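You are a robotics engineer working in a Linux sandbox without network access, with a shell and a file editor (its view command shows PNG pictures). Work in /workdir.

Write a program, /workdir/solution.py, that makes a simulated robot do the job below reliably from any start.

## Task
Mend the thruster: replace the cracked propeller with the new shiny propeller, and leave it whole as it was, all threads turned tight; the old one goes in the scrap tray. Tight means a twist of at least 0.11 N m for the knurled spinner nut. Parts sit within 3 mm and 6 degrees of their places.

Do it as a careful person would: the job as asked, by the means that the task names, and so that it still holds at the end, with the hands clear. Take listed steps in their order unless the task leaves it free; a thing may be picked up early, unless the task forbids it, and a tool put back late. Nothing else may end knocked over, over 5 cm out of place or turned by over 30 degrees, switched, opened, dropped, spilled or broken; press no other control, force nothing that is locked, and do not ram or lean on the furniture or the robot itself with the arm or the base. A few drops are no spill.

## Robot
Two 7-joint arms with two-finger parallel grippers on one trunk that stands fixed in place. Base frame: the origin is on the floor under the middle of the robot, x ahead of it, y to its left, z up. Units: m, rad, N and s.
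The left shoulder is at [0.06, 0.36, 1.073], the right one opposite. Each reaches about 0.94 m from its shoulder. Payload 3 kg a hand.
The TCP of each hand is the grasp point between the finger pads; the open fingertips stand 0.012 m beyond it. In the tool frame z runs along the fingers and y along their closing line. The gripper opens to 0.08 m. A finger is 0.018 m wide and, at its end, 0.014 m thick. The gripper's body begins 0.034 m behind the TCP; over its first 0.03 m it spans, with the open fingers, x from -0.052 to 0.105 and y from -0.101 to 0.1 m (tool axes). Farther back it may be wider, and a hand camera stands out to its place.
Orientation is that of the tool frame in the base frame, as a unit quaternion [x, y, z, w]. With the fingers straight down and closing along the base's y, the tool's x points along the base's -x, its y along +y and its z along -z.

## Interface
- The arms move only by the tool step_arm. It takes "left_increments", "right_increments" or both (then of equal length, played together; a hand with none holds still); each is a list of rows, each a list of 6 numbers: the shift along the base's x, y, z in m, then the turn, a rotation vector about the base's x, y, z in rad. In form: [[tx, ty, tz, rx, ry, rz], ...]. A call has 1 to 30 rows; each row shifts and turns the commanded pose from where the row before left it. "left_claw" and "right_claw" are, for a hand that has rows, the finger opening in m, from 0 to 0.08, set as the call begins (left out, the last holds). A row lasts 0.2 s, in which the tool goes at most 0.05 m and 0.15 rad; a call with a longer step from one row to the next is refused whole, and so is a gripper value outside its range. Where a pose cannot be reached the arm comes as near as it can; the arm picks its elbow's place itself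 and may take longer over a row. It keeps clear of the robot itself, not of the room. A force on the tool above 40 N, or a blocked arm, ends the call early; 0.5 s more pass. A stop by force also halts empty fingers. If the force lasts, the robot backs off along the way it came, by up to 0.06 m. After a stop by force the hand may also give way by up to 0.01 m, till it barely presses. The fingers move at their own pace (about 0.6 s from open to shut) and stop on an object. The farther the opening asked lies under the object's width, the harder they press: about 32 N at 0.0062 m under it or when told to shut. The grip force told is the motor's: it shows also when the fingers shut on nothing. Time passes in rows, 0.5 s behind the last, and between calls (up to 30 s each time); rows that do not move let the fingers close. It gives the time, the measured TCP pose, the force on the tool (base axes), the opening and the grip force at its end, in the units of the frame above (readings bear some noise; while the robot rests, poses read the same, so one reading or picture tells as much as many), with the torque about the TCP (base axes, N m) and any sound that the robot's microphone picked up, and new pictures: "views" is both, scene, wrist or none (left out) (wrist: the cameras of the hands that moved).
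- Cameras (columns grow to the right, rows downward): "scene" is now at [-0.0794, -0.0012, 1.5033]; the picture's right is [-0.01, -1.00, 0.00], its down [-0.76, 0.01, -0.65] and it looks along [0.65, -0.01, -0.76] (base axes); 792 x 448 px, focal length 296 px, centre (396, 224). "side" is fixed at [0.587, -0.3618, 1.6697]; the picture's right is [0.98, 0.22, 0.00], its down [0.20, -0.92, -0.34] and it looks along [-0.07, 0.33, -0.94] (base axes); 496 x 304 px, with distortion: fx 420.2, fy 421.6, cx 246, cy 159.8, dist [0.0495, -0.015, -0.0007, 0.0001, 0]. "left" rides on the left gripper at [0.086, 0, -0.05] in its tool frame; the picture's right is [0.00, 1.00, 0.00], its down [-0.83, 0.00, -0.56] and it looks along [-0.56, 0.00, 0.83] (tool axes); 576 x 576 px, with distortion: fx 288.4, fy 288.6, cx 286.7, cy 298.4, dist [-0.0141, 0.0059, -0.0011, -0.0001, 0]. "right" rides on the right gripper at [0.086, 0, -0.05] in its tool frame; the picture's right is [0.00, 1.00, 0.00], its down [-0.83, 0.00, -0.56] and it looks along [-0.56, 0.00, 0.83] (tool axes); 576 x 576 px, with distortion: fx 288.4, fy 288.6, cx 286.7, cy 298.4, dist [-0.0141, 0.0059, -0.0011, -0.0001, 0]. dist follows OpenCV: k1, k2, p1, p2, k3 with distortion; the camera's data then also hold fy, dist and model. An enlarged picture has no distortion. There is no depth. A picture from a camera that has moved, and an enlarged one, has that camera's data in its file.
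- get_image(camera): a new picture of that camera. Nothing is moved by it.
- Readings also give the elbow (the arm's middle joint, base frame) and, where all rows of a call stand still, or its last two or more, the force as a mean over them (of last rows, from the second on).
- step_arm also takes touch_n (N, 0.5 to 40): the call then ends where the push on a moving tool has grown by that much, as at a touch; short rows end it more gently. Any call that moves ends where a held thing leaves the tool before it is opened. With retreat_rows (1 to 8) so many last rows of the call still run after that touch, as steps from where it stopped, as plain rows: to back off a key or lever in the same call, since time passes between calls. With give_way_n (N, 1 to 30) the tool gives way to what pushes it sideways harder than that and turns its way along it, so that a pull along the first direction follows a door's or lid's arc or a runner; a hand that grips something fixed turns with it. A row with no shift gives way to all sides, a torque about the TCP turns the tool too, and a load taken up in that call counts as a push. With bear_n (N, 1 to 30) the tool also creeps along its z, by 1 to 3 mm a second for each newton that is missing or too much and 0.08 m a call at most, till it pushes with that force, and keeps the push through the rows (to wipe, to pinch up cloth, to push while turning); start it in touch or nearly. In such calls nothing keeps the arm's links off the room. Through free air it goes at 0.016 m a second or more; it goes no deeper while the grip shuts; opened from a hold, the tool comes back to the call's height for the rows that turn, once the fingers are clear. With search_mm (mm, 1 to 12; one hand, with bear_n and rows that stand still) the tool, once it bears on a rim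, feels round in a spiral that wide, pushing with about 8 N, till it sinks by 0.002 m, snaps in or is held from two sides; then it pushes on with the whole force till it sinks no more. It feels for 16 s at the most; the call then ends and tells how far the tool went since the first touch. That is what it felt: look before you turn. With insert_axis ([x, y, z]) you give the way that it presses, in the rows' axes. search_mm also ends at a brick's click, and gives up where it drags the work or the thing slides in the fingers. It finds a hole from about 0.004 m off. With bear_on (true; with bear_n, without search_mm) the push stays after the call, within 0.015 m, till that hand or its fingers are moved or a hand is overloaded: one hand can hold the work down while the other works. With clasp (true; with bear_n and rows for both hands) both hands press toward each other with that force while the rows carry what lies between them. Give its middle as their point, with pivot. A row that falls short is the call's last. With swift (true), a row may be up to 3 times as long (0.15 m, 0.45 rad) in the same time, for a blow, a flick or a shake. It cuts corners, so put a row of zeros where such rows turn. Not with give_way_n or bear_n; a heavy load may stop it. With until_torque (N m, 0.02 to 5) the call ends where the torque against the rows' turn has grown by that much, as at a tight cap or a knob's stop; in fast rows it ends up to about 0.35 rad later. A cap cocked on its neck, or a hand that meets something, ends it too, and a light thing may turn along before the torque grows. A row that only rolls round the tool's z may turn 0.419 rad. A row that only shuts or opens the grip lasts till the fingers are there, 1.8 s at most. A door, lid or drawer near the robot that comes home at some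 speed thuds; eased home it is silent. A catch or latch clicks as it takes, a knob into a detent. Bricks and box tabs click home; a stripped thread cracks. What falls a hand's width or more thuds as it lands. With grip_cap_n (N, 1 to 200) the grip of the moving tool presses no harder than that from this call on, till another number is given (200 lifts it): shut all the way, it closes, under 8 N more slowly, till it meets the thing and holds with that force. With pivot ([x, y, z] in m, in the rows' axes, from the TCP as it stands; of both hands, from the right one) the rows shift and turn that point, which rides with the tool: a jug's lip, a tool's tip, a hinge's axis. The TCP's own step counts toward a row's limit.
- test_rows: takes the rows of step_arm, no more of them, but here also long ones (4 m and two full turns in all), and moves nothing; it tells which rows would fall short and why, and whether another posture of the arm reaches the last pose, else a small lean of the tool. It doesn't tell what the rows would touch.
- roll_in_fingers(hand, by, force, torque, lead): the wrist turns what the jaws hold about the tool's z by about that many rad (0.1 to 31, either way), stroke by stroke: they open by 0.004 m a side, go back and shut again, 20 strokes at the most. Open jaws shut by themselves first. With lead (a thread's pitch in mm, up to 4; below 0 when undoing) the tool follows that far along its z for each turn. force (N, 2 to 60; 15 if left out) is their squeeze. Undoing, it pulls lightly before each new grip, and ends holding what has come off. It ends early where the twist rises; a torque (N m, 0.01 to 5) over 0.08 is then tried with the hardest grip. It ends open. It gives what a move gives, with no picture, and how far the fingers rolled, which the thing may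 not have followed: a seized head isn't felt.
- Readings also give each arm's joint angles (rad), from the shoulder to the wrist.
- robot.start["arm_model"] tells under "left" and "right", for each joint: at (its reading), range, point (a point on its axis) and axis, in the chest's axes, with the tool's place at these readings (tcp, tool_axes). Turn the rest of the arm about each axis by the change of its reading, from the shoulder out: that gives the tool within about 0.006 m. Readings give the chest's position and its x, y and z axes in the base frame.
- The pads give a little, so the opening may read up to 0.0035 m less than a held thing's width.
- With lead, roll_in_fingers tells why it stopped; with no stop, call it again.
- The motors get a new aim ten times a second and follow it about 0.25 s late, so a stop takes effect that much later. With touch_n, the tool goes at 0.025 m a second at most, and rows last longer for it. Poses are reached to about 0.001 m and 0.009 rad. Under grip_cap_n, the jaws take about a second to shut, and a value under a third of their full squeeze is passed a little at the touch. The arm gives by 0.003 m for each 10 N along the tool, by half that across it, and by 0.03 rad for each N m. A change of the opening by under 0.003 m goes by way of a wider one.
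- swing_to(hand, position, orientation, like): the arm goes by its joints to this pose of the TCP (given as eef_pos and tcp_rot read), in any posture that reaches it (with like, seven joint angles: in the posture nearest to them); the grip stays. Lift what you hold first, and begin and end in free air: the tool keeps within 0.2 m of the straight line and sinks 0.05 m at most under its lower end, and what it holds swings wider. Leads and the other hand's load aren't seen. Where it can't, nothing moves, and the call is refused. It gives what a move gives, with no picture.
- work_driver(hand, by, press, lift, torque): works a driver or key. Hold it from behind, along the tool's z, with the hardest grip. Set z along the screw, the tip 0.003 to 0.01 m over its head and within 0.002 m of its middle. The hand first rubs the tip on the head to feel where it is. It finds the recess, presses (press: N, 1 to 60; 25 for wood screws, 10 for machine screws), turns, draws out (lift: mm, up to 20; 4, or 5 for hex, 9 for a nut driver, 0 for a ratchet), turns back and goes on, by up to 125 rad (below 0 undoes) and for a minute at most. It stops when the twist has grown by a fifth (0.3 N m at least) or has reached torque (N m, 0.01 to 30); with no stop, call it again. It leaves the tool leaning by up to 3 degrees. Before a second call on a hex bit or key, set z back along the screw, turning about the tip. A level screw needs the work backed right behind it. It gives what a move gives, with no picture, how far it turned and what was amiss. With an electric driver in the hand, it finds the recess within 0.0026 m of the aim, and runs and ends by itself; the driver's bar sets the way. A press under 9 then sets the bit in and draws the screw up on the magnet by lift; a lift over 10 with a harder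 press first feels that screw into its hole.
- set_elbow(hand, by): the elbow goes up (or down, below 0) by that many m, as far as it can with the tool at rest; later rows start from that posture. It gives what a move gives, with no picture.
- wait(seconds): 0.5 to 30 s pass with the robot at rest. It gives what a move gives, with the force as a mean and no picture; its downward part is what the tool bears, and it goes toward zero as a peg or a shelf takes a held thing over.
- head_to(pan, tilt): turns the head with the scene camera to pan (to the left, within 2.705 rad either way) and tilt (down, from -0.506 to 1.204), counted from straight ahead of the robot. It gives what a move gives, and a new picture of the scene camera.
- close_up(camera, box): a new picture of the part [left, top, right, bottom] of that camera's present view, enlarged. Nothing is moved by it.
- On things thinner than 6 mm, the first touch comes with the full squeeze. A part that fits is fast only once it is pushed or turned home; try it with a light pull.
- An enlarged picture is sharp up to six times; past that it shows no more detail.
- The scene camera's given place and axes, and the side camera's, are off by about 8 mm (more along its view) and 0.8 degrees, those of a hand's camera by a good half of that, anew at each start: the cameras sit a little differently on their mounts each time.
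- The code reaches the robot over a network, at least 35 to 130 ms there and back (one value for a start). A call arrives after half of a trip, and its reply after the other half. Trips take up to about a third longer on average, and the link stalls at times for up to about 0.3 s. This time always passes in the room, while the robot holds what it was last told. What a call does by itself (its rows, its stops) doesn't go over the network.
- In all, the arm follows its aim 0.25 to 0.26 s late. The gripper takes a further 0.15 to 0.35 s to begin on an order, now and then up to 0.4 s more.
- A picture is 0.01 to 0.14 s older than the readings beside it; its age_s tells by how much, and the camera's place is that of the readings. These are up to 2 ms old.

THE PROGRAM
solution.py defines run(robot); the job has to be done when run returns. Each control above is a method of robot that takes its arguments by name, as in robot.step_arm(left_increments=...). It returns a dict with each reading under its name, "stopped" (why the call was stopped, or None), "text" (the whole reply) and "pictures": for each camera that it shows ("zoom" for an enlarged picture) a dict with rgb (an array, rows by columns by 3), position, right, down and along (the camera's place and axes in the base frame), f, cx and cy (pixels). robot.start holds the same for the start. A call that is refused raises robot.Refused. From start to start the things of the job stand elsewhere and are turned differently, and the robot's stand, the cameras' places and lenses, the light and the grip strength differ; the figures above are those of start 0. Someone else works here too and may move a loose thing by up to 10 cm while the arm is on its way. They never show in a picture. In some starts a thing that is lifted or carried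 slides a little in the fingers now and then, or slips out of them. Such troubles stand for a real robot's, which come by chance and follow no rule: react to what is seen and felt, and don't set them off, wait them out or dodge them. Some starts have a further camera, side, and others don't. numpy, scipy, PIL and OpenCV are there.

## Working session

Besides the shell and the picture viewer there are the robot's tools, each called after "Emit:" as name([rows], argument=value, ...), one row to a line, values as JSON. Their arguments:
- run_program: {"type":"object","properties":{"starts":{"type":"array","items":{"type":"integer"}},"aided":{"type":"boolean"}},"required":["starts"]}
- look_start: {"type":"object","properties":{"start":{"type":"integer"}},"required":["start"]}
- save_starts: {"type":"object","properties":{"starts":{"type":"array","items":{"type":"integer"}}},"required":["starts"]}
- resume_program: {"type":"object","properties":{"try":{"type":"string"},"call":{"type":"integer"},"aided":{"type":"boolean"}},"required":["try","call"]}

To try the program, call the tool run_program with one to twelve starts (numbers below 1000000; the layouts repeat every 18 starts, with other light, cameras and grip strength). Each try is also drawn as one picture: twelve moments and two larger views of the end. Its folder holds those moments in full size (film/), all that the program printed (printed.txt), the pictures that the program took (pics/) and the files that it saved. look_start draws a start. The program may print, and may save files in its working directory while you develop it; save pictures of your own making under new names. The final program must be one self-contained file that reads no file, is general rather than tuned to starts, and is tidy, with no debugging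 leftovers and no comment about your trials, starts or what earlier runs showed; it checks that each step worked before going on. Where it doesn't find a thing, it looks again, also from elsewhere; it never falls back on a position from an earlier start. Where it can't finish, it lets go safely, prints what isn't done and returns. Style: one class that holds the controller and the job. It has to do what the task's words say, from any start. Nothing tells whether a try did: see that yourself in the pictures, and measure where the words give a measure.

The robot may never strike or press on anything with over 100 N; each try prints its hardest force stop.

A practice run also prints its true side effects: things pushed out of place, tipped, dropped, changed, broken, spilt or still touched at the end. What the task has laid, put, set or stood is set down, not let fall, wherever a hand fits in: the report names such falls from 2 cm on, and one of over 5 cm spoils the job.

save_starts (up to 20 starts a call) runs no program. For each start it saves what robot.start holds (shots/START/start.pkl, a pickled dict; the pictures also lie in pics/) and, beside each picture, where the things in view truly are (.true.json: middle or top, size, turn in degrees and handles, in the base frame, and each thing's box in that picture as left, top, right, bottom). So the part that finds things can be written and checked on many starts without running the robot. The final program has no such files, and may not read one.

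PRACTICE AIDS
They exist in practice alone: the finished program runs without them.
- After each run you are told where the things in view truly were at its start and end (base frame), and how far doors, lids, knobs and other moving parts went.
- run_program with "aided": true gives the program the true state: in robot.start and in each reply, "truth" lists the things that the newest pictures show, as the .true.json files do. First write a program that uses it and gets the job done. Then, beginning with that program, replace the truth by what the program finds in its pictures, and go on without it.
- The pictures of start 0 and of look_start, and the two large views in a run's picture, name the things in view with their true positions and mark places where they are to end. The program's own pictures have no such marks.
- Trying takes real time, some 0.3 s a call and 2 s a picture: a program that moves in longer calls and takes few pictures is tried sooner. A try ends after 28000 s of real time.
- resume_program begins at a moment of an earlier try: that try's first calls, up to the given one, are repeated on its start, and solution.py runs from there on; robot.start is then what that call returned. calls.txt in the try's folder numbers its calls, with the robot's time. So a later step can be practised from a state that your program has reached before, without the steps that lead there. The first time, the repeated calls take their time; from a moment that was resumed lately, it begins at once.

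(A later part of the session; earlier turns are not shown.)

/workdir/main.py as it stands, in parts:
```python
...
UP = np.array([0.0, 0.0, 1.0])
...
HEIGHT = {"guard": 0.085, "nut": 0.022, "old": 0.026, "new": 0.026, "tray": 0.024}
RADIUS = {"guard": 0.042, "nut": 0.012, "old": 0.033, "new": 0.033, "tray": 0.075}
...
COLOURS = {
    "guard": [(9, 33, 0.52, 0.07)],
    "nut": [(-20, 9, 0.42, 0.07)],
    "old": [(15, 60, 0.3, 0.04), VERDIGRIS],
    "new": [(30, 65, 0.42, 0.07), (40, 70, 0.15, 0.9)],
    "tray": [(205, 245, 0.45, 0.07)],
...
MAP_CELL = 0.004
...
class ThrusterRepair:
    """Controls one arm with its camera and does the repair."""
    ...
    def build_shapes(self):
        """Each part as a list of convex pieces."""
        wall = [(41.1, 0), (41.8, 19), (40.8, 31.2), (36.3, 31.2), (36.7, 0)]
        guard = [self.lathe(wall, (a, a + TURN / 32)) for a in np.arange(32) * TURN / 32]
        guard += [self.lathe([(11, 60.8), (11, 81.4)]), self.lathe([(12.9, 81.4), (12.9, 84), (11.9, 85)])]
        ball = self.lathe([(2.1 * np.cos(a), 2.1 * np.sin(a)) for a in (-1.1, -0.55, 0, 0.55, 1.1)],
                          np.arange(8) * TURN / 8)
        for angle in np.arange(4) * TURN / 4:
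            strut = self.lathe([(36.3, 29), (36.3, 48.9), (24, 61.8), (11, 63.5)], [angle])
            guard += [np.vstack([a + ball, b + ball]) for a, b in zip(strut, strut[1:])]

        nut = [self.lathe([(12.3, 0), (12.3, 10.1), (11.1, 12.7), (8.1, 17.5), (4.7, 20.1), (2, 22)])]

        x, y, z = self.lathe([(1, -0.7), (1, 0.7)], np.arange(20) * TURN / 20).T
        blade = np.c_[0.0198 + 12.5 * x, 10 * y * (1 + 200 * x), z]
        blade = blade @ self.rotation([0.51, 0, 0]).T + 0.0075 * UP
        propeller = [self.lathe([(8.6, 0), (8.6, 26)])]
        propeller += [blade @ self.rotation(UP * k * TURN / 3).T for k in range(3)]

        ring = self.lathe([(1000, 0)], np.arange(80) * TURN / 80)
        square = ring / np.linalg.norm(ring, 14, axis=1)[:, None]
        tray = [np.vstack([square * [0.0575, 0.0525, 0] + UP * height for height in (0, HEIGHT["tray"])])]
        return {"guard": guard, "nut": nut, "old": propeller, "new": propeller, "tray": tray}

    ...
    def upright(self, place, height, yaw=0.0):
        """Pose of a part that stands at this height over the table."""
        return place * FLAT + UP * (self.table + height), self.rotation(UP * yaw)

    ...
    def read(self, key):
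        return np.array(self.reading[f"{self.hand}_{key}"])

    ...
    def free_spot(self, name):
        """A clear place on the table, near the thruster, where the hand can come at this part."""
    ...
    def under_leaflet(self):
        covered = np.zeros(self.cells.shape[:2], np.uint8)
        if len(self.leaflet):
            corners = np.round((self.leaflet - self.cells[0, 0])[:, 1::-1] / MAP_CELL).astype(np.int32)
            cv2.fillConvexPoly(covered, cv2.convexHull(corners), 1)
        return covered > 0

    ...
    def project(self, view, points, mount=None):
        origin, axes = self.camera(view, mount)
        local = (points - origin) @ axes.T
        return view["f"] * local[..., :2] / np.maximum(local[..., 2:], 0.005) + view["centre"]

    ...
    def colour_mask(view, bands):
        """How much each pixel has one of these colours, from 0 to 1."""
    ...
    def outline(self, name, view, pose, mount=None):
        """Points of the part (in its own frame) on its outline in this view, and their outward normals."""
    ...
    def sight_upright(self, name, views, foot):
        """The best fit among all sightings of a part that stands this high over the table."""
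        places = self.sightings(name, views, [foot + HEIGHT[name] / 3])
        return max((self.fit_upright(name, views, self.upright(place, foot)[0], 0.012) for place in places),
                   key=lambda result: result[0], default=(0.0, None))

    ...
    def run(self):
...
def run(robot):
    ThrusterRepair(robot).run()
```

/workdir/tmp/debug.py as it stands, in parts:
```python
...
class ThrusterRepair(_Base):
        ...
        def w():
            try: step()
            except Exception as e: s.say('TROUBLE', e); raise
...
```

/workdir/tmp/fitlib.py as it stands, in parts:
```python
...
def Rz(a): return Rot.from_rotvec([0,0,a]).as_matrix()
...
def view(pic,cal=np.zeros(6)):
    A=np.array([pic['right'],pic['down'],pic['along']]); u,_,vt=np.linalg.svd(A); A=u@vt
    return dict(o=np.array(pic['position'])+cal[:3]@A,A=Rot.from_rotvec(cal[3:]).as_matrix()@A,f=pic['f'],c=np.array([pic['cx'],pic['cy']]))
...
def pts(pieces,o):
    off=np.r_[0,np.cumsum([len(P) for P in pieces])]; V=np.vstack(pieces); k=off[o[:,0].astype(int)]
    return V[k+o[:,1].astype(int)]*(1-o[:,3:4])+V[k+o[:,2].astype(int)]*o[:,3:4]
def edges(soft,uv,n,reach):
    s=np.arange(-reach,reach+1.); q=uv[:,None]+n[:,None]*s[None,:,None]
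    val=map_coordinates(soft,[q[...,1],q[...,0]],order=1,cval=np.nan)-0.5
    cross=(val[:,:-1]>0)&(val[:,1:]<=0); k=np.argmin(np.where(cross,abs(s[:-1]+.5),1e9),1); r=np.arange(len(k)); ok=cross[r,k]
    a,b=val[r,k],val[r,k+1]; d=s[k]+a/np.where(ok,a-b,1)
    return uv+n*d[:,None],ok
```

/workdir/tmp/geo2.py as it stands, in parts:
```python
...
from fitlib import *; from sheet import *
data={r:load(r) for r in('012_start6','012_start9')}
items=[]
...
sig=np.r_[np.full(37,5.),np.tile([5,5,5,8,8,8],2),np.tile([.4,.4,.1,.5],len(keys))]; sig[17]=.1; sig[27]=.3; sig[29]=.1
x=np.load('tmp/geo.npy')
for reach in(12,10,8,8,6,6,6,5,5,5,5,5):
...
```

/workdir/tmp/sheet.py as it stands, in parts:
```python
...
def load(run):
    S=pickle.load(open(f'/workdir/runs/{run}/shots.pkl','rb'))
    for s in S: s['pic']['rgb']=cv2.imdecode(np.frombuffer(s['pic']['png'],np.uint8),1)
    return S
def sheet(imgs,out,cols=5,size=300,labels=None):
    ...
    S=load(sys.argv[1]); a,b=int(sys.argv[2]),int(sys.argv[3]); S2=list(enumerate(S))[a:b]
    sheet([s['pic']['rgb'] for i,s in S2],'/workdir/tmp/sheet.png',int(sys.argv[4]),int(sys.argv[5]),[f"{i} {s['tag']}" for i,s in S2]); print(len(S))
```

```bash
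            stopped, _ = self.turn_nut(yaw - 1.2, turn=0.04, until_torque=TIGHT)
            if not stopped or "torque" not in stopped:
                return False
        return True

    # ------------------------------------------------------------------ the job

    def take_off(self, name):
        """Take a part off the thruster and stand it on the table."""
        pose = self.poses[name]
        if name == "nut" and self.on_thruster(name, pose):
            self.unscrew_nut()
        else:
            self.fetch(name)
        self.set_down(self.free_spot(name))

    def scrap_old_propeller(self):
        self.find("tray")
        if "new" not in self.first_yaw:
            self.travel(self.axis)
            self.pause(0.5)
            views = [self.look_at("old", self.poses["old"])]
            _, pose = max((self.fit("old", views, self.upright(self.axis, SEAT["old"], yaw), (0.0003, 0, 0, 0.3))
                           for yaw in np.arange(6) * TURN / 18), key=lambda result: result[0])
            self.poses["old"], self.first_yaw["new"] = pose, self.heading(pose[1][:, 0])
        self.fetch("old")
        self.set_down(self.poses["tray"][0], TRAY_FLOOR)
        if not self.is_scrapped():
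            raise RuntimeError("the cracked propeller is not in the tray")

    def is_scrapped(self):
        tray, old = self.find("tray"), self.find("old")
        offset = (old[0] - tray[0]) @ tray[1]
        return abs(offset[:2]).max() < 0.025 and self.points("old", old)[:, 2].min() < self.table + 0.01

    def fit_new_propeller(self):
        self.fetch("new")
        self.thread_on("new", SEAT["new"], self.first_yaw["new"])
        self.poses["new"] = self.held_pose()
        self.release("new")
        self.back_off()

    def refit_nut(self):
        start = SEAT["nut"] + THREAD_LENGTH
        self.fetch("nut")
        self.thread_on("nut", start)
        self.regrip_nut(self.yaw_range(self.axis)[1], start)
        self.screw_nut(start)
        self.poses["nut"] = self.upright(self.axis, SEAT["nut"])
        self.release("nut")
        self.back_off()

    def refit_guard(self):
        self.fetch("guard")
        position = self.hold_over_shaft("guard", SEAT["guard"], self.first_yaw["guard"])
        self.move(position - UP * 0.008, pace=0.004, touch_n=10)
        pose = self.check_grip()
        if pose[0][2] > self.table + SEAT["guard"] + 0.004:
            raise RuntimeError("the guard does not go onto its seat")
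        self.poses["guard"] = pose
        self.release("guard")
        self.back_off()
        if abs(self.feel_knob(12) - HEIGHT["guard"] - SEAT["guard"] - self.table) > 0.001:
            raise RuntimeError("the guard is not home")

    def let_go(self):
        """Stand whatever is held on the table and take the hand up."""
        try:
            if self.held and not self.on_thruster(self.held, self.held_pose()):
                self.set_down(self.free_spot(self.held))
        except RuntimeError as trouble:
            print(f"Trouble while letting go: {trouble}")
        if self.held:
            self.release(self.held)
        self.back_off()

    def attempt(self, step):
        for _ in range(5):
            try:
                step()
                return True
            except (RuntimeError, self.robot.Refused) as trouble:
                print(f"Trouble: {trouble}")
                if self.axis is None:
                    return False
                self.let_go()
        return False

    def run(self):
        steps = [
            ("find the thruster", self.survey),
            ("take off the guard", lambda: self.take_off("guard")),
            ("take off the nut", lambda: self.take_off("nut")),
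            ("put the cracked propeller in the scrap tray", self.scrap_old_propeller),
            ("fit the new propeller", self.fit_new_propeller),
            ("screw the nut on tight", self.refit_nut),
            ("snap the guard back on", self.refit_guard),
        ]
        for index, (_, step) in enumerate(steps):
            if not self.attempt(step):
                print("Not done: " + "; ".join(words for words, _ in steps[index:]))
                break
        else:
            print("The thruster is mended.")
        if self.axis is not None:
            self.move(self.aim * FLAT + UP * (self.table + SURVEY_HEIGHT), opening=0.08)


def run(robot):
    ThrusterRepair(robot).run()
E
cat > tmp/debug.py <<'E'


# ---- development wrapper ----
import pickle, time, traceback
_Base = ThrusterRepair
class ThrusterRepair(_Base):
    def __init__(s, robot):
        s.f = open('log.txt', 'w'); s.T = {}; s.fits = []; s.nv = 0; s.depth = 0; s.views = []
        super().__init__(robot); s.truth(robot.start)
    def say(s, *a): print('%6.1f' % s.reading['time'], *a, file=s.f, flush=True)
    def truth(s, o):
        for t in o.get('truth', []):
            if 'centre' in t:
                k = [n for w, n in (('shiny', 'new'), ('cracked', 'old'), ('nut', 'nut'), ('guard', 'guard'), ('tray', 'tray'), ('leaflet', 'leaflet')) if w in t['name']]
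                if k: s.T[k[0]] = t
    def tr(s, name, pose):
        t = s.T.get(name)
        if not t or pose is None: return ''
        c = s.middle(name, pose); e = c - t['centre']
        if name in ('old', 'new'): e = e + _Base.rotation(UP * np.radians(t['yaw'])) @ [0.006, 0, 0]
        return 'err %s dyaw %.0f ttilt %s' % (np.round(e * 1000, 1), np.degrees(s.wrap(s.heading(pose[1][:, 0]) - np.radians(t['yaw']), SYMMETRY[name] or 1e-9)), t['tilt'])
    def ps(s, pose): return 'None' if not pose else '%s tilt %.0f yaw %.0f' % (np.round(pose[0], 4), np.degrees(s.tilt(pose)), np.degrees(s.heading(pose[1][:, 0])))
    def step(s, rows, opening=None, **o):
        r = super().step(rows, opening, **o); s.truth(s.reading); t = s.reading['text'].split('\n')
        ex = [l[:60] for l in t if l.startswith('heard') or 'short' in l or 'search' in l or 'felt' in l]
        d = np.sum(rows, 0)
        s.say(' m%d' % len(rows), s.read('eef_pos'), 'y%.0f' % np.degrees(s.heading(s.tool()[1][:, 1]) - TURN / 4), 'F', np.round(s.read('contact_force')).astype(int), 'M', s.read('moment')[2], 'w', s.read('gripper_width'), {k: v for k, v in o.items() if 'incr' not in k and 'claw' not in k} or '', (r or '')[-70:], ex or '')
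        return r
    def look(s, *a, **k):
        v = super().look(*a, **k); v['id'] = s.nv; s.nv += 1; s.views.append(v); return v
    def note(s, tag, name, views, r):
        s.say(tag, name, [v.get('id') for v in views], '%.2f' % r[0], s.ps(r[1]), s.tr(name, r[1]))
        s.fits.append((tag, name, [v.get('id') for v in views], r[0], r[1], s.mount.copy(), s.T.get(name)))
    def fit(s, name, views, *a, **k):
        r = super().fit(name, views, *a, **k)
        if not s.depth: s.note('FIT', name, views, r)
        if k.get('calibrate'): s.say('MOUNT', np.round(s.mount * 1000, 1))
        return r
    def nested(s, fn, tag, name, views, *a):
        s.depth += 1; t = time.process_time(); r = fn(name, views, *a); s.depth -= 1
        s.note(tag + '(%.0fs)' % (time.process_time() - t), name, views, r); return r
    def fit_upright(s, *a): return s.nested(super().fit_upright, 'UPR', *a)
    def fit_tipped(s, *a): return s.nested(super().fit_tipped, 'TIP', *a)
    def free_spot(s, name):
        p = super().free_spot(name); s.say('SPOT', name, np.round(p, 3)); return p
    def regrip_nut(s, yaw, h):
        super().regrip_nut(yaw, h); s.say('AXIS', np.round(s.axis[:2], 4), 'h %.4f' % h, s.T.get('nut', {}).get('centre', ''), s.T.get('nut', {}).get('yaw', ''))
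    def attempt(s, step):
        s.say('STEP', getattr(step, '__name__', ''), 'table', s.table, 'axis', s.axis)
        def w():
            try: step()
            except Exception as e: s.say('TROUBLE', e); raise
        r = super().attempt(w)
        return r and not (STOP_AFTER and step.__name__ == STOP_AFTER)
    def run(s):
        try: super().run()
        except Exception: print(traceback.format_exc()[-700:])
        V = [dict({k: x for k, x in v.items() if k not in ('rgb', 'masks')}, png=cv2.imencode('.png', v['rgb'])[1].tobytes()) for v in s.views]
        pickle.dump(dict(views=V, fits=s.fits, state={k: getattr(s, k) for k in ('table', 'axis', 'cells', 'table_top', 'leaflet', 'poses', 'mount', 'hand')}, T=s.T), open('dump.pkl', 'wb'))
E
cat > mk.sh <<'E'
#!/bin/bash
# mk.sh [stop_after] : solution.py = program + development wrapper
cd /workdir; cat main.py tmp/debug.py > solution.py; echo "STOP_AFTER = '$1'" >> solution.py; python -m py_compile solution.py && echo built
E
chmod +x mk.sh; sed -i 's/self.go(above, pace=0.025, touch_n=None)/self.go(above, pace=0.025)/' main.py; ./mk.sh survey
cat > tmp/off.py <<'E'
# offline test of spot_work on saved starts, with close_up faked by enlarging the saved picture
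import sys,pickle,json,time; sys.path.insert(0,'/workdir')
from main import *
class Fake:
    Refused=ValueError
    def __init__(s,k): s.start=pickle.load(open(f'/workdir/shots/{k}/start.pkl','rb'))
    def close_up(s,camera,box):
        p=dict(s.start['pictures'][camera]); l,t,r,b=box; z=448/(b-t)
        p['rgb']=cv2.resize(p['rgb'][t:b,l:r],None,fx=z,fy=z,interpolation=cv2.INTER_CUBIC); p['f']*=z; p['cx']=(p['cx']-l+.5)*z-.5; p['cy']=(p['cy']-t+.5)*z-.5
        return {'pictures':{'zoom':p}}
for k in range(18):
    j=ThrusterRepair(Fake(k)); t=time.time(); ok=j.spot_work()
    T={x['name'].split()[0]:x for x in json.load(open(f'/workdir/shots/{k}/pics/000_scene.true.json')) if 'centre' in x}
    print(k,ok,j.table and round(j.table,3),{n:np.round((j.middle(n,p)-T[{'tray':'scrap','guard':'duct','new':'shiny'}[n]]['centre'])*1000) for n,p in j.poses.items()},round(time.time()-t))
E
python tmp/off.py
```

```text
builtTraceback (most recent call last):
  File "/workdir/tmp/off.py", line 14, in <module>
    print(k,ok,j.table and round(j.table,3),{n:np.round((j.middle(n,p)-T[{'tray':'scrap','guard':'duct','new':'shiny'}[n]]['centre'])*1000) for n,p in j.poses.items()},round(time.time()-t))
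                                                                       ~^^^^^^^^^^^^^^^^^^^^^^^^^^^^^^^^^^^^^^^^^^^^^^^^^^
KeyError: 'scrap'
```

```bash
cd /workdir; head -c 600 shots/0/pics/000_scene.true.json; echo; python - <<'E'
s=open('/workdir/tmp/off.py').read()
s=s.replace("T={x['name'].split()[0]:x for x in json.load(open(f'/workdir/shots/{k}/pics/000_scene.true.json')) if 'centre' in x}",
"T={}\n    for cam in('scene','side','left','right'):\n        d=json.load(open(f'/workdir/shots/{k}/pics/000_{cam}.true.json')); d=d if isinstance(d,list) else d['things']; T.update({x['name'].split()[0]:x for x in d if 'centre' in x})")
open('/workdir/tmp/off.py','w').write(s)
E
python tmp/off.py
```

```text
{"time_s": 0.0, "things": [{"name": "shiny propeller", "centre": [0.722, -0.217, 0.753], "size": [0.053, 0.059, 0.026], "yaw": 78.0, "tilt": 0, "foot_top_z": [0.74, 0.766], "box": [442, 181, 457, 193]}, {"name": "knurled spinner nut", "centre": [0.636, 0.0, 0.825], "size": [0.024, 0.024, 0.022], "yaw": -45.0, "tilt": 0, "foot_top_z": [0.814, 0.836], "box": [387, 185, 394, 192]}, {"name": "duct guard", "centre": [0.636, 0.0, 0.823], "size": [0.083, 0.083, 0.085], "yaw": -45.0, "tilt": 0, "foot_top_z": [0.78, 0.865], "box": [378, 175, 403, 205]}, {"name": "cracked propeller", "centre": [0.641, -
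0 True 0.731 {'tray': array([40., 11., -9.]), 'guard': array([33.,  9.,  2.]), 'new': array([46., -4., -8.])} 1
1 True 0.725 {'tray': array([ 24.,   6., -15.]), 'guard': array([19.,  4., -8.]), 'new': array([ 40.,  -9., -17.])} 1
2 True 0.723 {'tray': array([ 37.,  16., -17.]), 'guard': array([ 33.,  13., -13.]), 'new': array([ 46.,   1., -19.])} 1
3 True 0.724 {'tray': array([  2.,   4., -16.]), 'guard': array([-4.,  1., -7.]), 'new': array([ 15.,   1., -15.])} 1
4 True 0.705 {'tray': array([ 33.,   4., -35.]), 'guard': array([ 29.,  -1., -30.]), 'new': array([ 40.,  -2., -38.])} 1
5 True 0.73 {'tray': array([ 16.,   2., -10.]), 'guard': array([ 24.,  -0., -17.]), 'new': array([ 27.,  -4., -14.])} 1
6 True 0.708 {'tray': array([ 37.,  -9., -32.]), 'guard': array([ 34., -11., -25.]), 'new': array([ 33., -13., -30.])} 1
7 True 0.704 {'tray': array([ 22.,  29., -36.]), 'guard': array([ 17.,  25., -30.]), 'new': array([ 26.,  18., -37.])} 1
8 True 0.711 {'tray': array([ 12.,  23., -29.]), 'guard': array([ 21.,  19., -35.]), 'new': array([ 22.,   9., -32.])} 1
9 True 0.689 {'tray': array([ 32.,  40., -51.]), 'guard': array([ 34.,  38., -42.]), 'new': array([ 53.,  51., -52.])} 1
10 True 0.722 {'tray': array([ 34.,  15., -18.]), 'guard': array([ 32.,  15., -13.]), 'new': array([ 43.,  10., -19.])} 1
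11 True 0.712 {'tray': array([ 13.,  15., -28.]), 'guard': array([ 22.,  16., -32.]), 'new': array([ 26.,   7., -32.])} 1
12 True 0.719 {'tray': array([ 19.,   2., -21.]), 'guard': array([ 28.,  -1., -25.]), 'new': array([ 27.,  -2., -21.])} 1
13 True 0.716 {'tray': array([ 20.,   9., -24.]), 'guard': array([ 14.,   8., -16.]), 'new': array([ 32.,   1., -28.])} 1
14 True 0.695 {'tray': array([ 36.,   9., -45.]), 'guard': array([ 31.,   7., -37.]), 'new': array([ 41.,   7., -46.])} 1
15 True 0.699 {'tray': array([ 25.,  -2., -41.]), 'guard': array([ 27.,  -1., -36.]), 'new': array([ 36.,  -2., -45.])} 1
16 True 0.698 {'tray': array([ 22.,   9., -42.]), 'guard': array([ 35.,  10., -52.]), 'new': array([ 24.,   7., -46.])} 1
17 True 0.714 {'tray': array([ 26.,   4., -26.]), 'guard': array([ 20.,   1., -15.]), 'new': array([ 26., -10., -27.])} 1
```

```bash
cd /workdir; cat > tmp/tray.py <<'E'
import sys; sys.path.insert(0,'tmp'); sys.path.insert(0,'.')
from fitlib import *; from sheet import *
from main import ThrusterRepair as TR, COLOURS
x=np.load('tmp/geo.npy'); items=[]
for ri,r in enumerate(('012_start6','012_start9')):
    for s in load(r):
        if s['tag'] in('top','tray'):
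            v=view(s['pic'],x[37+6*ri:43+6*ri]/1000); t=s['T']['tray']; c=np.array(t['centre']); c[2]=.74
            items.append((v,c,Rz(np.radians(t['yaw'])),TR.colour_mask(dict(rgb=s['pic']['rgb'],masks={}),COLOURS['tray']),s['pic']['rgb']))
a=np.arange(80)*2*np.pi/80; ring_=np.c_[np.cos(a),np.sin(a),0*a]
def tray(g):
    sq=ring_/np.linalg.norm(ring_,g[4],axis=1)[:,None]
    return [np.vstack([sq*[g[0],g[1],0],sq*[g[2],g[3],0]+[0,0,g[5]]])/1000]
g0=np.array([55,50,57.5,52.5,14,24.]); g=g0.copy(); sig=np.array([5,5,5,5,10,.3])
for reach in(8,6,4,3,3,3):
    obs=[]
    for v,c,R,m,_ in items:
        o,_=outline(v,tray(g),c,R,step=2); e,ok=edges(m,o[:,6:8],o[:,4:6],reach); obs.append((o[ok],e[ok]))
    res=lambda g:np.concatenate([((project(v,pts(tray(g),o)@R.T+c)-e)*o[:,4:6]).sum(1) for (v,c,R,m,_),(o,e) in zip(items,obs)])
    r=res(g); J=np.column_stack([(res(g+e*1e-3)-r)/1e-3 for e in np.eye(6)]); w=1/(1+(r/(reach/3))**2); g=g-np.linalg.solve(J.T*w@J+np.diag(1/sig**2),J.T*w@r+(g-g0)/sig**2)
    print(np.round(g,1),np.median(abs(r)).round(2))
ims=[]
for v,c,R,m,rgb in items:
    o,_=outline(v,tray(g),c,R,step=3); im=rgb.copy()
    for u in o[:,6:8].round().astype(int): im[u[1],u[0]]=(255,255,0)
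    u=project(v,c[None])[0].astype(int); ims.append(im[max(0,u[1]-130):u[1]+130,max(0,u[0]-130):u[0]+130])
sheet([cv2.resize(i,(400,400)) for i in ims],'tmp/sheet.png',3,400)
E
python tmp/tray.py
```

```text
[54.8 50.  57.7 52.4 17.8 22.1] 1.16
[54.8 50.  57.7 52.5 19.7 21.9] 0.8
[54.7 50.  57.6 52.5 20.6 22.1] 0.8
[54.6 50.1 57.5 52.4 21.  22.2] 0.73
[54.6 50.1 57.5 52.4 21.2 22.2] 0.74
[54.6 50.1 57.5 52.4 21.3 22.2] 0.74
```

View /workdir/tmp/sheet.png

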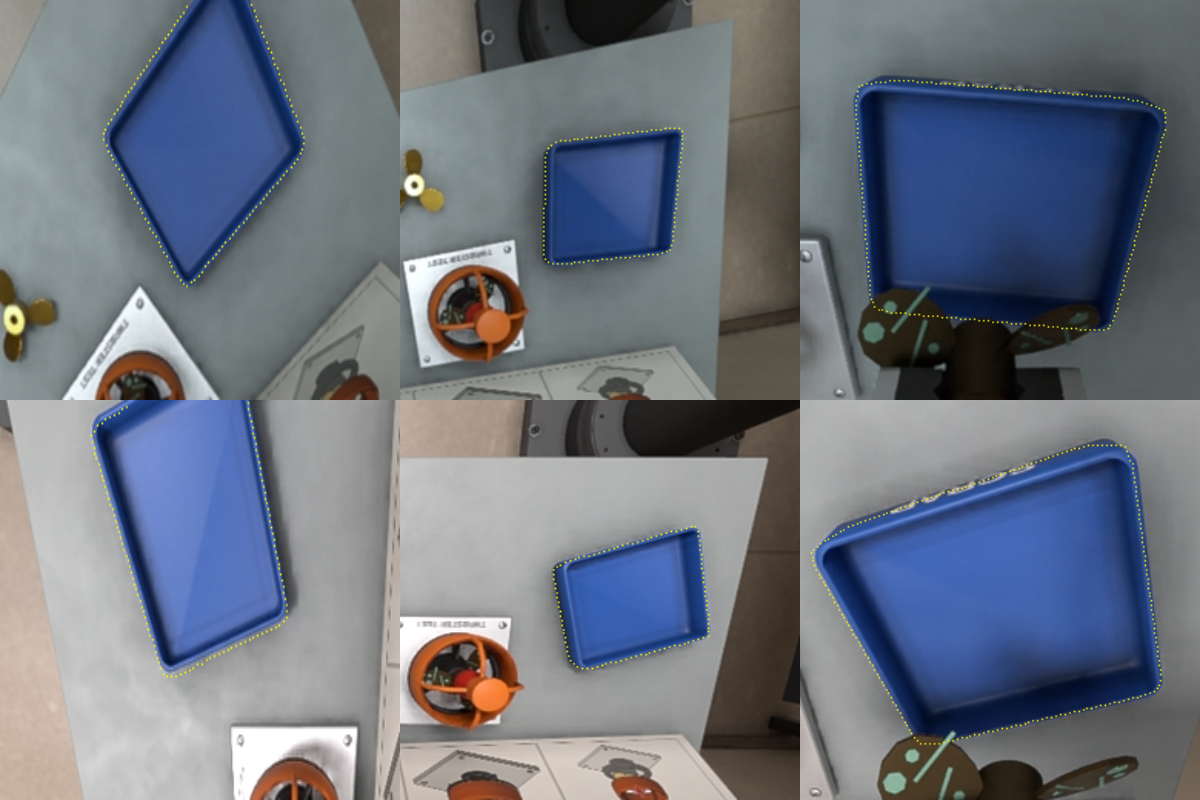

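```bash
cd /workdir; python - <<'E'
s=open('main.py').read()
s=s.replace("""np.linalg.norm(ring, 14, axis=1)""","np.linalg.norm(ring, 20, axis=1)")
s=s.replace("""tray = [np.vstack([square * [0.0575, 0.0525, 0] + UP * height for height in (0, HEIGHT["tray"])])]""","""tray = [np.vstack([square * [0.0546, 0.05, 0], square * [0.0575, 0.0525, 0] + 0.023 * UP])]""")
s=s.replace("self.upright(place, foot)[0], 0.012) for","self.upright(place, foot)[0], 0.02) for")
open('main.py','w').write(s)
E
./mk.sh survey; python tmp/off.py | cut -c1-16 | tr '\n' ';'
```

```text
built
0 True 0.748 {'t;1 True 0.741 {'t;2 True 0.742 {'t;3 True 0.738 {'t;4 True 0.724 {'t;5 True 0.744 {'t;6 True 0.726 {'t;7 True 0.723 {'t;8 True 0.731 {'t;9 True 0.707 {'t;10 True 0.74 {'t;11 True 0.73 {'t;12 True 0.737 {';13 True 0.735 {';14 True 0.714 {';15 True 0.717 {';16 True 0.718 {';17 True 0.734 {';
```

Emit:
run_program(starts=[1,9,10,13,15,16], aided=true)

```text
start 1: the program ran to its end; ended at 40 s after 30 calls; force stops 0; side effects: none; picture: runs/013_start1/film.png
truly, at the start (base frame, m): shiny propeller middle [0.716, -0.241, 0.753], turned 150.0 degrees; knurled spinner nut middle [0.566, -0.071, 0.825], turned -45.0 degrees; duct guard middle [0.566, -0.071, 0.823], turned -45.0 degrees; cracked propeller middle [0.57, -0.075, 0.801], turned -45.0 degrees; scrap tray top [0.421, -0.027, 0.744], turned -16.0 degrees; thruster leaflet middle [0.679, 0.068, 0.873], turned -46.0 degrees; scrap tray middle [0.421, -0.027, 0.752], turned -16.0 degrees
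truly, at the end (base frame, m): shiny propeller middle [0.716, -0.241, 0.753], turned 150.0 degrees; knurled spinner nut middle [0.566, -0.071, 0.825], turned -45.0 degrees; duct guard middle [0.566, -0.071, 0.823], turned -45.0 degrees; cracked propeller middle [0.57, -0.075, 0.801], turned -45.0 degrees; scrap tray top [0.421, -0.027, 0.744], turned -16.0 degrees; thruster leaflet middle [0.679, 0.068, 0.873], turned -46.0 degrees; scrap tray middle [0.421, -0.027, 0.752], turned -16.0 degrees
Not done: find the thruster; take off the guard; take off the nut; put the cracked propeller in the scrap tray; fit the new propeller; screw the nut on tight; snap the guard back on

start 9: the program ran to its end; ended at 38 s after 30 calls; force stops 0; side effects: none; picture: runs/013_start9/film.png
truly, at the start (base frame, m): shiny propeller middle [0.705, 0.436, 0.753], turned -95.0 degrees; knurled spinner nut middle [0.55, 0.45, 0.825], turned 0.0 degrees; duct guard middle [0.55, 0.45, 0.823], turned 0.0 degrees; cracked propeller middle [0.556, 0.45, 0.801], turned 0.0 degrees; scrap tray top [0.395, 0.379, 0.744], turned 17.0 degrees; thruster leaflet middle [0.523, 0.62, 0.873], turned 2.0 degrees; scrap tray middle [0.395, 0.379, 0.752], turned 17.0 degrees
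truly, at the end (base frame, m): shiny propeller middle [0.705, 0.436, 0.753], turned -95.0 degrees; knurled spinner nut middle [0.55, 0.45, 0.825], turned 0.0 degrees; duct guard middle [0.55, 0.45, 0.823], turned 0.0 degrees; cracked propeller middle [0.556, 0.45, 0.801], turned 0.0 degrees; scrap tray top [0.395, 0.379, 0.744], turned 17.0 degrees; thruster leaflet middle [0.523, 0.62, 0.873], turned 2.0 degrees; scrap tray middle [0.395, 0.379, 0.752], turned 17.0 degrees
Not done: find the thruster; take off the guard; take off the nut; put the cracked propeller in the scrap tray; fit the new propeller; screw the nut on tight; snap the guard back on

start 10: the program ran to its end; ended at 36 s after 30 calls; force stops 0; side effects: none; picture: runs/013_start10/film.png
truly, at the start (base frame, m): shiny propeller middle [0.79, -0.147, 0.753], turned 0.0 degrees; knurled spinner nut middle [0.636, 0.0, 0.825], turned -45.0 degrees; duct guard middle [0.636, 0.0, 0.823], turned -45.0 degrees; cracked propeller middle [0.641, -0.004, 0.801], turned -45.0 degrees; scrap tray top [0.487, 0.065, 0.744], turned -55.0 degrees; thruster leaflet middle [0.768, 0.114, 0.873], turned -45.0 degrees; scrap tray middle [0.487, 0.065, 0.752], turned -55.0 degrees
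truly, at the end (base frame, m): shiny propeller middle [0.79, -0.147, 0.753], turned 0.0 degrees; knurled spinner nut middle [0.636, 0.0, 0.825], turned -45.0 degrees; duct guard middle [0.636, 0.0, 0.823], turned -45.0 degrees; cracked propeller middle [0.641, -0.004, 0.801], turned -45.0 degrees; scrap tray top [0.487, 0.065, 0.744], turned -55.0 degrees; thruster leaflet middle [0.768, 0.114, 0.873], turned -45.0 degrees; scrap tray middle [0.487, 0.065, 0.752], turned -55.0 degrees
Not done: find the thruster; take off the guard; take off the nut; put the cracked propeller in the scrap tray; fit the new propeller; screw the nut on tight; snap the guard back on

start 13: the program ran to its end; ended at 37 s after 30 calls; force stops 0; side effects: none; picture: runs/013_start13/film.png
truly, at the start (base frame, m): shiny propeller middle [0.586, -0.097, 0.753], turned 176.0 degrees; knurled spinner nut middle [0.636, 0.0, 0.825], turned -45.0 degrees; duct guard middle [0.636, 0.0, 0.823], turned -45.0 degrees; cracked propeller middle [0.641, -0.004, 0.801], turned -45.0 degrees; scrap tray top [0.493, 0.048, 0.744], turned -50.0 degrees; thruster leaflet middle [0.753, 0.126, 0.873], turned -45.0 degrees; scrap tray middle [0.493, 0.048, 0.752], turned -50.0 degrees
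truly, at the end (base frame, m): shiny propeller middle [0.586, -0.097, 0.753], turned 176.0 degrees; knurled spinner nut middle [0.636, 0.0, 0.825], turned -45.0 degrees; duct guard middle [0.636, 0.0, 0.823], turned -45.0 degrees; cracked propeller middle [0.641, -0.004, 0.801], turned -45.0 degrees; scrap tray top [0.493, 0.048, 0.744], turned -50.0 degrees; thruster leaflet middle [0.753, 0.126, 0.873], turned -45.0 degrees; scrap tray middle [0.493, 0.048, 0.752], turned -50.0 degrees
Not done: find the thruster; take off the guard; take off the nut; put the cracked propeller in the scrap tray; fit the new propeller; screw the nut on tight; snap the guard back on

start 15: the program ran to its end; ended at 37 s after 30 calls; force stops 0; side effects: none; picture: runs/013_start15/film.png
truly, at the start (base frame, m): shiny propeller middle [0.541, -0.085, 0.753], turned -123.0 degrees; knurled spinner nut middle [0.636, 0.0, 0.825], turned -45.0 degrees; duct guard middle [0.636, 0.0, 0.823], turned -45.0 degrees; cracked propeller middle [0.641, -0.004, 0.801], turned -45.0 degrees; scrap tray top [0.453, 0.034, 0.744], turned -33.0 degrees; thruster leaflet middle [0.78, 0.115, 0.873], turned -45.0 degrees; scrap tray middle [0.453, 0.034, 0.752], turned -33.0 degrees
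truly, at the end (base frame, m): shiny propeller middle [0.541, -0.085, 0.753], turned -123.0 degrees; knurled spinner nut middle [0.636, 0.0, 0.825], turned -45.0 degrees; duct guard middle [0.636, 0.0, 0.823], turned -45.0 degrees; cracked propeller middle [0.641, -0.004, 0.801], turned -45.0 degrees; scrap tray top [0.453, 0.034, 0.744], turned -33.0 degrees; thruster leaflet middle [0.78, 0.115, 0.873], turned -45.0 degrees; scrap tray middle [0.453, 0.034, 0.752], turned -33.0 degrees
Not done: find the thruster; take off the guard; take off the nut; put the cracked propeller in the scrap tray; fit the new propeller; screw the nut on tight; snap the guard back on

start 16: the program ran to its end; ended at 36 s after 30 calls; force stops 0; side effects: none; picture: runs/013_start16/film.png
truly, at the start (base frame, m): shiny propeller middle [0.756, -0.181, 0.753], turned -25.0 degrees; knurled spinner nut middle [0.707, 0.0, 0.825], turned -45.0 degrees; duct guard middle [0.707, 0.0, 0.823], turned -45.0 degrees; cracked propeller middle [0.711, -0.004, 0.801], turned -45.0 degrees; scrap tray top [0.529, 0.023, 0.744], turned -55.0 degrees; thruster leaflet middle [0.81, 0.145, 0.873], turned -47.0 degrees; scrap tray middle [0.529, 0.023, 0.752], turned -55.0 degrees
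truly, at the end (base frame, m): shiny propeller middle [0.756, -0.181, 0.753], turned -25.0 degrees; knurled spinner nut middle [0.707, 0.0, 0.825], turned -45.0 degrees; duct guard middle [0.707, 0.0, 0.823], turned -45.0 degrees; cracked propeller middle [0.711, -0.004, 0.801], turned -45.0 degrees; scrap tray top [0.529, 0.023, 0.744], turned -55.0 degrees; thruster leaflet middle [0.81, 0.145, 0.873], turned -47.0 degrees; scrap tray middle [0.529, 0.023, 0.752], turned -55.0 degrees
Not done: find the thruster; take off the guard; take off the nut; put the cracked propeller in the scrap tray; fit the new propeller; screw the nut on tight; snap the guard back on
```

```bash
cd /workdir; cut -c1-170 runs/013_start16/log.txt; for s in 1 9 10 13 15; do echo == $s; grep -v " m[0-9]" runs/013_start$s/log.txt | grep -A9 "FIT guard" | grep -v "0\.[0-5][0-9] \[" | tail -6 | cut -c1-150; done
cat > tmp/show.py <<'E'
import sys,pickle; sys.path.insert(0,'/workdir'); sys.path.insert(0,'/workdir/tmp')
from main import *; from sheet import sheet
def restore(run):
    D=pickle.load(open(f'/workdir/runs/{run}/dump.pkl','rb')); j=ThrusterRepair.__new__(ThrusterRepair); j.shapes=j.build_shapes(); j.held=None
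    for k,v in D['state'].items(): setattr(j,k,v)
    for v in D['views']: v['rgb']=cv2.imdecode(np.frombuffer(v['png'],np.uint8),1); v['masks']={}
    return j,D
def overlay(j,name,v,pose,mask=False):
    im=v['rgb'].copy()
    if mask: im[j.colour_mask(v,COLOURS[name])>0.5]//=2; im[...,2][j.colour_mask(v,COLOURS[name])>0.5]=255
    if pose is not None:
        P,_=j.outline(name,v,pose)
        for u in j.project(v,P@pose[1].T+pose[0]).round().astype(int).tolist(): cv2.circle(im,tuple(u),1,(0,255,0),-1)
    return im
if __name__=='__main__':
    # show.py size cols run:view[:m] ...  (best fit that used this view)
    ims=[];lab=[];cache={}
    for a in sys.argv[3:]:
        run,ids,*m=a.split(':')
        if run not in cache: cache[run]=restore(run)
        j,D=cache[run]
        for i in map(int,ids.split(',')):
            F=[f for f in D['fits'] if i in f[2]]; v=D['views'][i]
            if F: f=max(F,key=lambda f:f[3]); j.mount=f[5]; ims.append(overlay(j,f[1],v,f[4],bool(m))); lab.append(f'{run[4:]} {i} {f[1]} {f[3]:.2f}')
            else: ims.append(v['rgb']); lab.append(f'{run[4:]} {i}')
    sheet(ims,'/workdir/tmp/sheet.png',int(sys.argv[2]),int(sys.argv[1]),lab)
E
python - <<'E'
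import sys; sys.path.insert(0,'/workdir/tmp')
from show import *
ims=[]
for s in (1,9,10,13,15,16):
    j,D=restore(f'013_start{s}'); v=D['views'][3]
    im=j.project(v,j.cells+UP*j.table).astype(np.float32); o=cv2.remap(v['rgb'],im[...,0],im[...,1],1)
    o[j.table_top]=o[j.table_top]//2+np.array([0,100,0],np.uint8); o[j.under_leaflet()]//=np.array([1,2,2],np.uint8)
    for n,c in(('guard',(255,255,0)),('nut',(255,0,255))):
        p=j.free_spot(n); j.poses[n]=j.upright(p,0); u=((p-j.cells[0,0])/MAP_CELL).round().astype(int); cv2.circle(o,(int(u[1]),int(u[0])),int(RADIUS[n]/MAP_CELL),c,1)
    ims.append(cv2.resize(o[::-1,::-1],None,fx=2,fy=2))
sheet(ims,'/workdir/tmp/sheet.png',3,420)
E
```

```text
   0.0 STEP survey table None axis None
   0.0 UPR(0s) tray [0] 0.90 [0.5244 0.0303 0.7286] tilt 0 yaw 125 err [ -4.6   7.3 -11.4] dyaw -0 ttilt 0
   0.0 UPR(0s) guard [1] 0.75 [0.6983 0.0084 0.7695] tilt 0 yaw 1 err [ -8.7   8.4 -11. ] dyaw -44 ttilt 0
   0.0 UPR(0s) guard [1] 0.79 [0.7199 0.0085 0.7494] tilt 0 yaw 3 err [ 12.9   8.5 -31.1] dyaw -42 ttilt 0
   0.0 UPR(0s) guard [1] 0.10 [0.7683 0.1188 0.7616] tilt 0 yaw 75 err [ 61.3 118.8 -18.9] dyaw 30 ttilt 0
   0.0 UPR(0s) guard [1] 0.12 [0.6639 0.2323 0.7692] tilt 0 yaw 64 err [-43.1 232.3 -11.3] dyaw 19 ttilt 0
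   0.0 UPR(0s) guard [1] 0.08 [0.8337 0.0205 0.755 ] tilt 0 yaw -11 err [126.7  20.5 -25.5] dyaw 34 ttilt 0
   0.0 UPR(0s) new [2] 0.84 [ 0.7493 -0.1691  0.7217] tilt 0 yaw 97 err [ -1.2   9.4 -18.3] dyaw 2 ttilt 0
   0.0 UPR(0s) new [2] 0.38 [0.4    0.152  0.7169] tilt 0 yaw 95 err [-350.6  330.5  -23.1] dyaw 0 ttilt 0
   0.0 UPR(0s) new [2] 0.00 [1.1079 0.2085 0.7286] tilt 0 yaw 0 err [357.4 386.9 -11.4] dyaw 25 ttilt 0
   0.0 UPR(0s) new [2] 0.27 [0.9314 0.0241 0.7264] tilt 0 yaw 33 err [180.8 202.6 -13.6] dyaw 58 ttilt 0
   0.0 UPR(0s) new [2] 0.27 [0.8356 0.1196 0.7183] tilt 0 yaw 1 err [ 85.  298.  -21.7] dyaw 26 ttilt 0
   3.1  m8 [0.3306 0.3061 1.2525] y-0 F [0 0 0] M 0.0 w 0.08   
   3.9  m1 [ 0.568  -0.2462  1.1091] y0 F [ 0 -1  0] M 0.02 w 0.08   
   5.5  m5 [ 0.6531 -0.0975  1.1093] y29 F [1 0 1] M -0.01 w 0.08   
   8.0  m4 [0.5945 0.0077 1.1101] y29 F [0 0 0] M 0.05 w 0.08   
   9.1 UPR(0s) guard [3, 4] 0.87 [0.7101 0.0011 0.7722] tilt 0 yaw 48 err [ 3.1  1.1 -8.3] dyaw 3 ttilt 0
   9.1 UPR(0s) guard [3, 4] 0.23 [0.7961 0.1285 0.7408] tilt 0 yaw 37 err [ 89.1 128.5 -39.7] dyaw -8 ttilt 0
   9.1 UPR(0s) guard [3, 4] 0.13 [0.6899 0.2541 0.7002] tilt 0 yaw 14 err [-17.1 254.1 -80.3] dyaw -31 ttilt 0
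   9.1 UPR(0s) guard [3, 4] 0.20 [ 0.8493 -0.0054  0.7816] tilt 0 yaw 8 err [142.3  -5.4   1.1] dyaw -37 ttilt 0
  13.2  m11 [0.7093 0.0027 1.1089] y-57 F [-2 -1  0] M -0.01 w 0.08   
  15.1  m6 [0.7095 0.002  0.8971] y-57 F [ 0 -1  1] M 0.05 w 0.08   
  19.0  m11 [0.7097 0.0022 0.8975] y31 F [0 1 0] M 0.0 w 0.08   
  22.9  m11 [0.7095 0.002  0.8971] y-241 F [0 1 0] M 0.0 w 0.08   
  26.9  m11 [0.7098 0.0018 0.8975] y-153 F [0 1 0] M -0.07 w 0.08   
  27.9 FIT guard [3, 4, 5, 6, 7, 8] 0.80 [ 7.074e-01 -3.000e-04  7.747e-01] tilt 0 yaw 45 err [ 0.4 -0.3 -5.8] dyaw 0 ttilt 0
  27.9 MOUNT [-1.4 -0.8 -0.3 -3.8 -3.4 -0.1]
  27.9 FIT guard [3, 4, 5, 6, 7, 8] 0.80 [ 7.074e-01 -3.000e-04  7.750e-01] tilt 0 yaw 45 err [ 0.4 -0.3 -5.5] dyaw 0 ttilt 0
  27.9 MOUNT [-1.4 -0.7 -0.6 -3.5 -3.4 -0.2]
  29.9  m1 [7.069e-01 4.000e-04 8.973e-01] y-153 F [0 0 0] M 0.0 w 0.0001   
  30.7  m1 [7.071e-01 8.000e-04 8.860e-01] y-153 F [0 0 0] M -0.01 w 0.0001   
  31.5  m1 [7.072e-01 4.000e-04 8.859e-01] y-153 F [ 0  0 -1] M 0.02 w 0.0001   
  33.0  m9 [7.071e-01 4.000e-04 8.771e-01] y-153 F [0 0 0] M 0.01 w 0.0001 {'touch_n': 3} ommanded pose now lies on the row's line, as far along as the tool got 
  34.0  m2 [ 0.707  -0.      0.8972] y-153 F [0 0 0] M -0.06 w 0.0001   
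  34.0 FIT guard [3, 4, 5, 6, 7, 8] 0.81 [ 7.074e-01 -3.000e-04  7.801e-01] tilt 0 yaw 45 err [ 0.4 -0.3 -0.4] dyaw 0 ttilt 0
  34.0 MOUNT [-1.4  2.2 -4.8 -3.7 -3.6 -0.1]
  34.0 UPR(0s) tray [3, 4] 1.00 [0.5288 0.0228 0.7381] tilt 0 yaw 125 err [-0.2 -0.2 -1.9] dyaw -0 ttilt 0
  34.0 UPR(0s) new [3, 4] 1.00 [ 0.7509 -0.1791  0.7382] tilt 0 yaw -25 err [ 0.3 -0.6 -1.8] dyaw 0 ttilt 0
  36.1  m6 [0.7063 0.0013 1.1204] y-153 F [0 0 0] M 0.01 w 0.0796   
== 1
  30.9 FIT guard [3, 4, 5, 6, 7, 8] 0.81 [ 0.5661 -0.071   0.7855] tilt 0 yaw 45 err [0.1 0.  5. ] dyaw 0 ttilt 0
  30.9 MOUNT [ 0.7  4.   4.9  3.8  3.7 -0.5]
  37.9 FIT guard [3, 4, 5, 6, 7, 8] 0.81 [ 0.5661 -0.071   0.7805] tilt 0 yaw 45 err [0.1 0.  0. ] dyaw 0 ttilt 0
  37.9 MOUNT [ 0.7  1.3  9.   3.7  3.7 -1.1]
  37.9 UPR(0s) tray [3, 4] 0.93 [ 0.4217 -0.0277  0.7398] tilt 0 yaw -16 err [ 0.7 -0.7 -0.2] dyaw 0 ttilt 0
  37.9 UPR(0s) new [3, 4] 0.98 [ 0.7254 -0.2439  0.7356] tilt 0 yaw 32 err [ 4.3  0.1 -4.4] dyaw 2 ttilt 0
== 9
  29.3 FIT guard [3, 4, 5, 6, 7, 8] 0.81 [0.5492 0.4504 0.7847] tilt 0 yaw -0 err [-0.8  0.4  4.2] dyaw -0 ttilt 0
  29.3 MOUNT [-3.7 -1.9 -3.4  2.8  3.1  2.8]
  35.8 FIT guard [3, 4, 5, 6, 7, 8] 0.81 [0.5492 0.4504 0.7804] tilt 0 yaw -0 err [-0.8  0.4 -0.1] dyaw -0 ttilt 0
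  35.8 MOUNT [-3.8 -4.2  0.2  2.3  3.   3.5]
  35.8 UPR(0s) tray [3, 4] 1.00 [0.3931 0.3796 0.7381] tilt 0 yaw 17 err [-1.9  0.6 -1.9] dyaw -0 ttilt 0
  35.8 UPR(0s) new [3, 4] 1.00 [0.7054 0.4424 0.7372] tilt 0 yaw 27 err [-0.2  0.4 -2.8] dyaw 2 ttilt 0
== 10
  27.5 FIT guard [3, 4, 5, 6, 7, 8] 0.76 [6.368e-01 1.000e-04 7.763e-01] tilt 0 yaw 45 err [ 0.8  0.1 -4.2] dyaw 0 ttilt 0
  27.5 MOUNT [-3.5 -1.1  0.3  4.2 -5.6  0.9]
  33.1 FIT guard [3, 4, 5, 6, 7, 8] 0.76 [6.368e-01 1.000e-04 7.805e-01] tilt 0 yaw 45 err [0.8 0.1 0. ] dyaw 0 ttilt 0
  33.1 MOUNT [-3.6  1.3 -3.2  4.1 -5.9  1.2]
  33.1 UPR(0s) tray [3, 4] 0.98 [0.4872 0.065  0.7374] tilt 0 yaw 124 err [ 0.2  0.  -2.6] dyaw -1 ttilt 0
  33.1 UPR(0s) new [3, 4] 1.00 [ 0.7871 -0.1472  0.7373] tilt 0 yaw 1 err [ 3.1 -0.2 -2.7] dyaw 1 ttilt 0
== 13
  28.6 FIT guard [3, 4, 5, 6, 7, 8] 0.76 [ 6.363e-01 -3.000e-04  7.756e-01] tilt 0 yaw 45 err [ 0.3 -0.3 -4.9] dyaw 0 ttilt 0
  28.6 MOUNT [ 3.3 -0.6  3.5 11.4  1.  -3.4]
  35.0 FIT guard [3, 4, 5, 6, 7, 8] 0.76 [ 6.363e-01 -3.000e-04  7.804e-01] tilt 0 yaw 45 err [ 0.3 -0.3 -0.1] dyaw 0 ttilt 0
  35.0 MOUNT [ 3.4  2.1 -0.4 11.1  1.1 -4.3]
  35.0 UPR(0s) tray [3, 4] 0.99 [0.4931 0.0485 0.7374] tilt 0 yaw 130 err [ 0.1  0.5 -2.6] dyaw -0 ttilt 0
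  35.0 UPR(0s) new [3, 4] 0.89 [ 0.5921 -0.0977  0.7386] tilt 0 yaw 56 err [ 0.1 -0.3 -1.4] dyaw 0 ttilt 0
== 15
  28.6 FIT guard [3, 4, 5, 6, 7, 8] 0.79 [6.36e-01 3.00e-04 7.73e-01] tilt 0 yaw 45 err [-0.   0.3 -7.5] dyaw 0 ttilt 0
  28.6 MOUNT [-3.  -7.3 -5.1 -6.7  4.   6. ]
  34.7 FIT guard [3, 4, 5, 6, 7, 8] 0.80 [6.360e-01 3.000e-04 7.804e-01] tilt 0 yaw 45 err [-0.   0.3 -0.1] dyaw 0 ttilt 0
  34.7 MOUNT [ -3.   -2.9 -11.1  -8.    3.8   5.7]
  34.7 UPR(0s) tray [3, 4] 1.00 [0.4509 0.0327 0.7404] tilt 0 yaw -33 err [-2.1 -1.3  0.4] dyaw 0 ttilt 0
  34.7 UPR(0s) new [3, 4] 0.95 [ 0.5421 -0.0808  0.7401] tilt 0 yaw -2 err [-2.1 -0.8  0.1] dyaw 1 ttilt 0Traceback (most recent call last):
  File "<stdin>", line 9, in <module>
  File "/workdir/main.py", line 310, in free_spot
    spare = np.minimum(spare, WRIST_REACH - 0.06 - self.apart(self.cells, self.shoulder()))
                                                                          ~~~~~~~~~~~~~^^
  File "/workdir/main.py", line 155, in shoulder
    joint = self.robot.start["arm_model"][hand or self.hand]["point"][0]
            ^^^^^^^^^^
AttributeError: 'ThrusterRepair' object has no attribute 'robot'. Did you mean: 'room'?
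```

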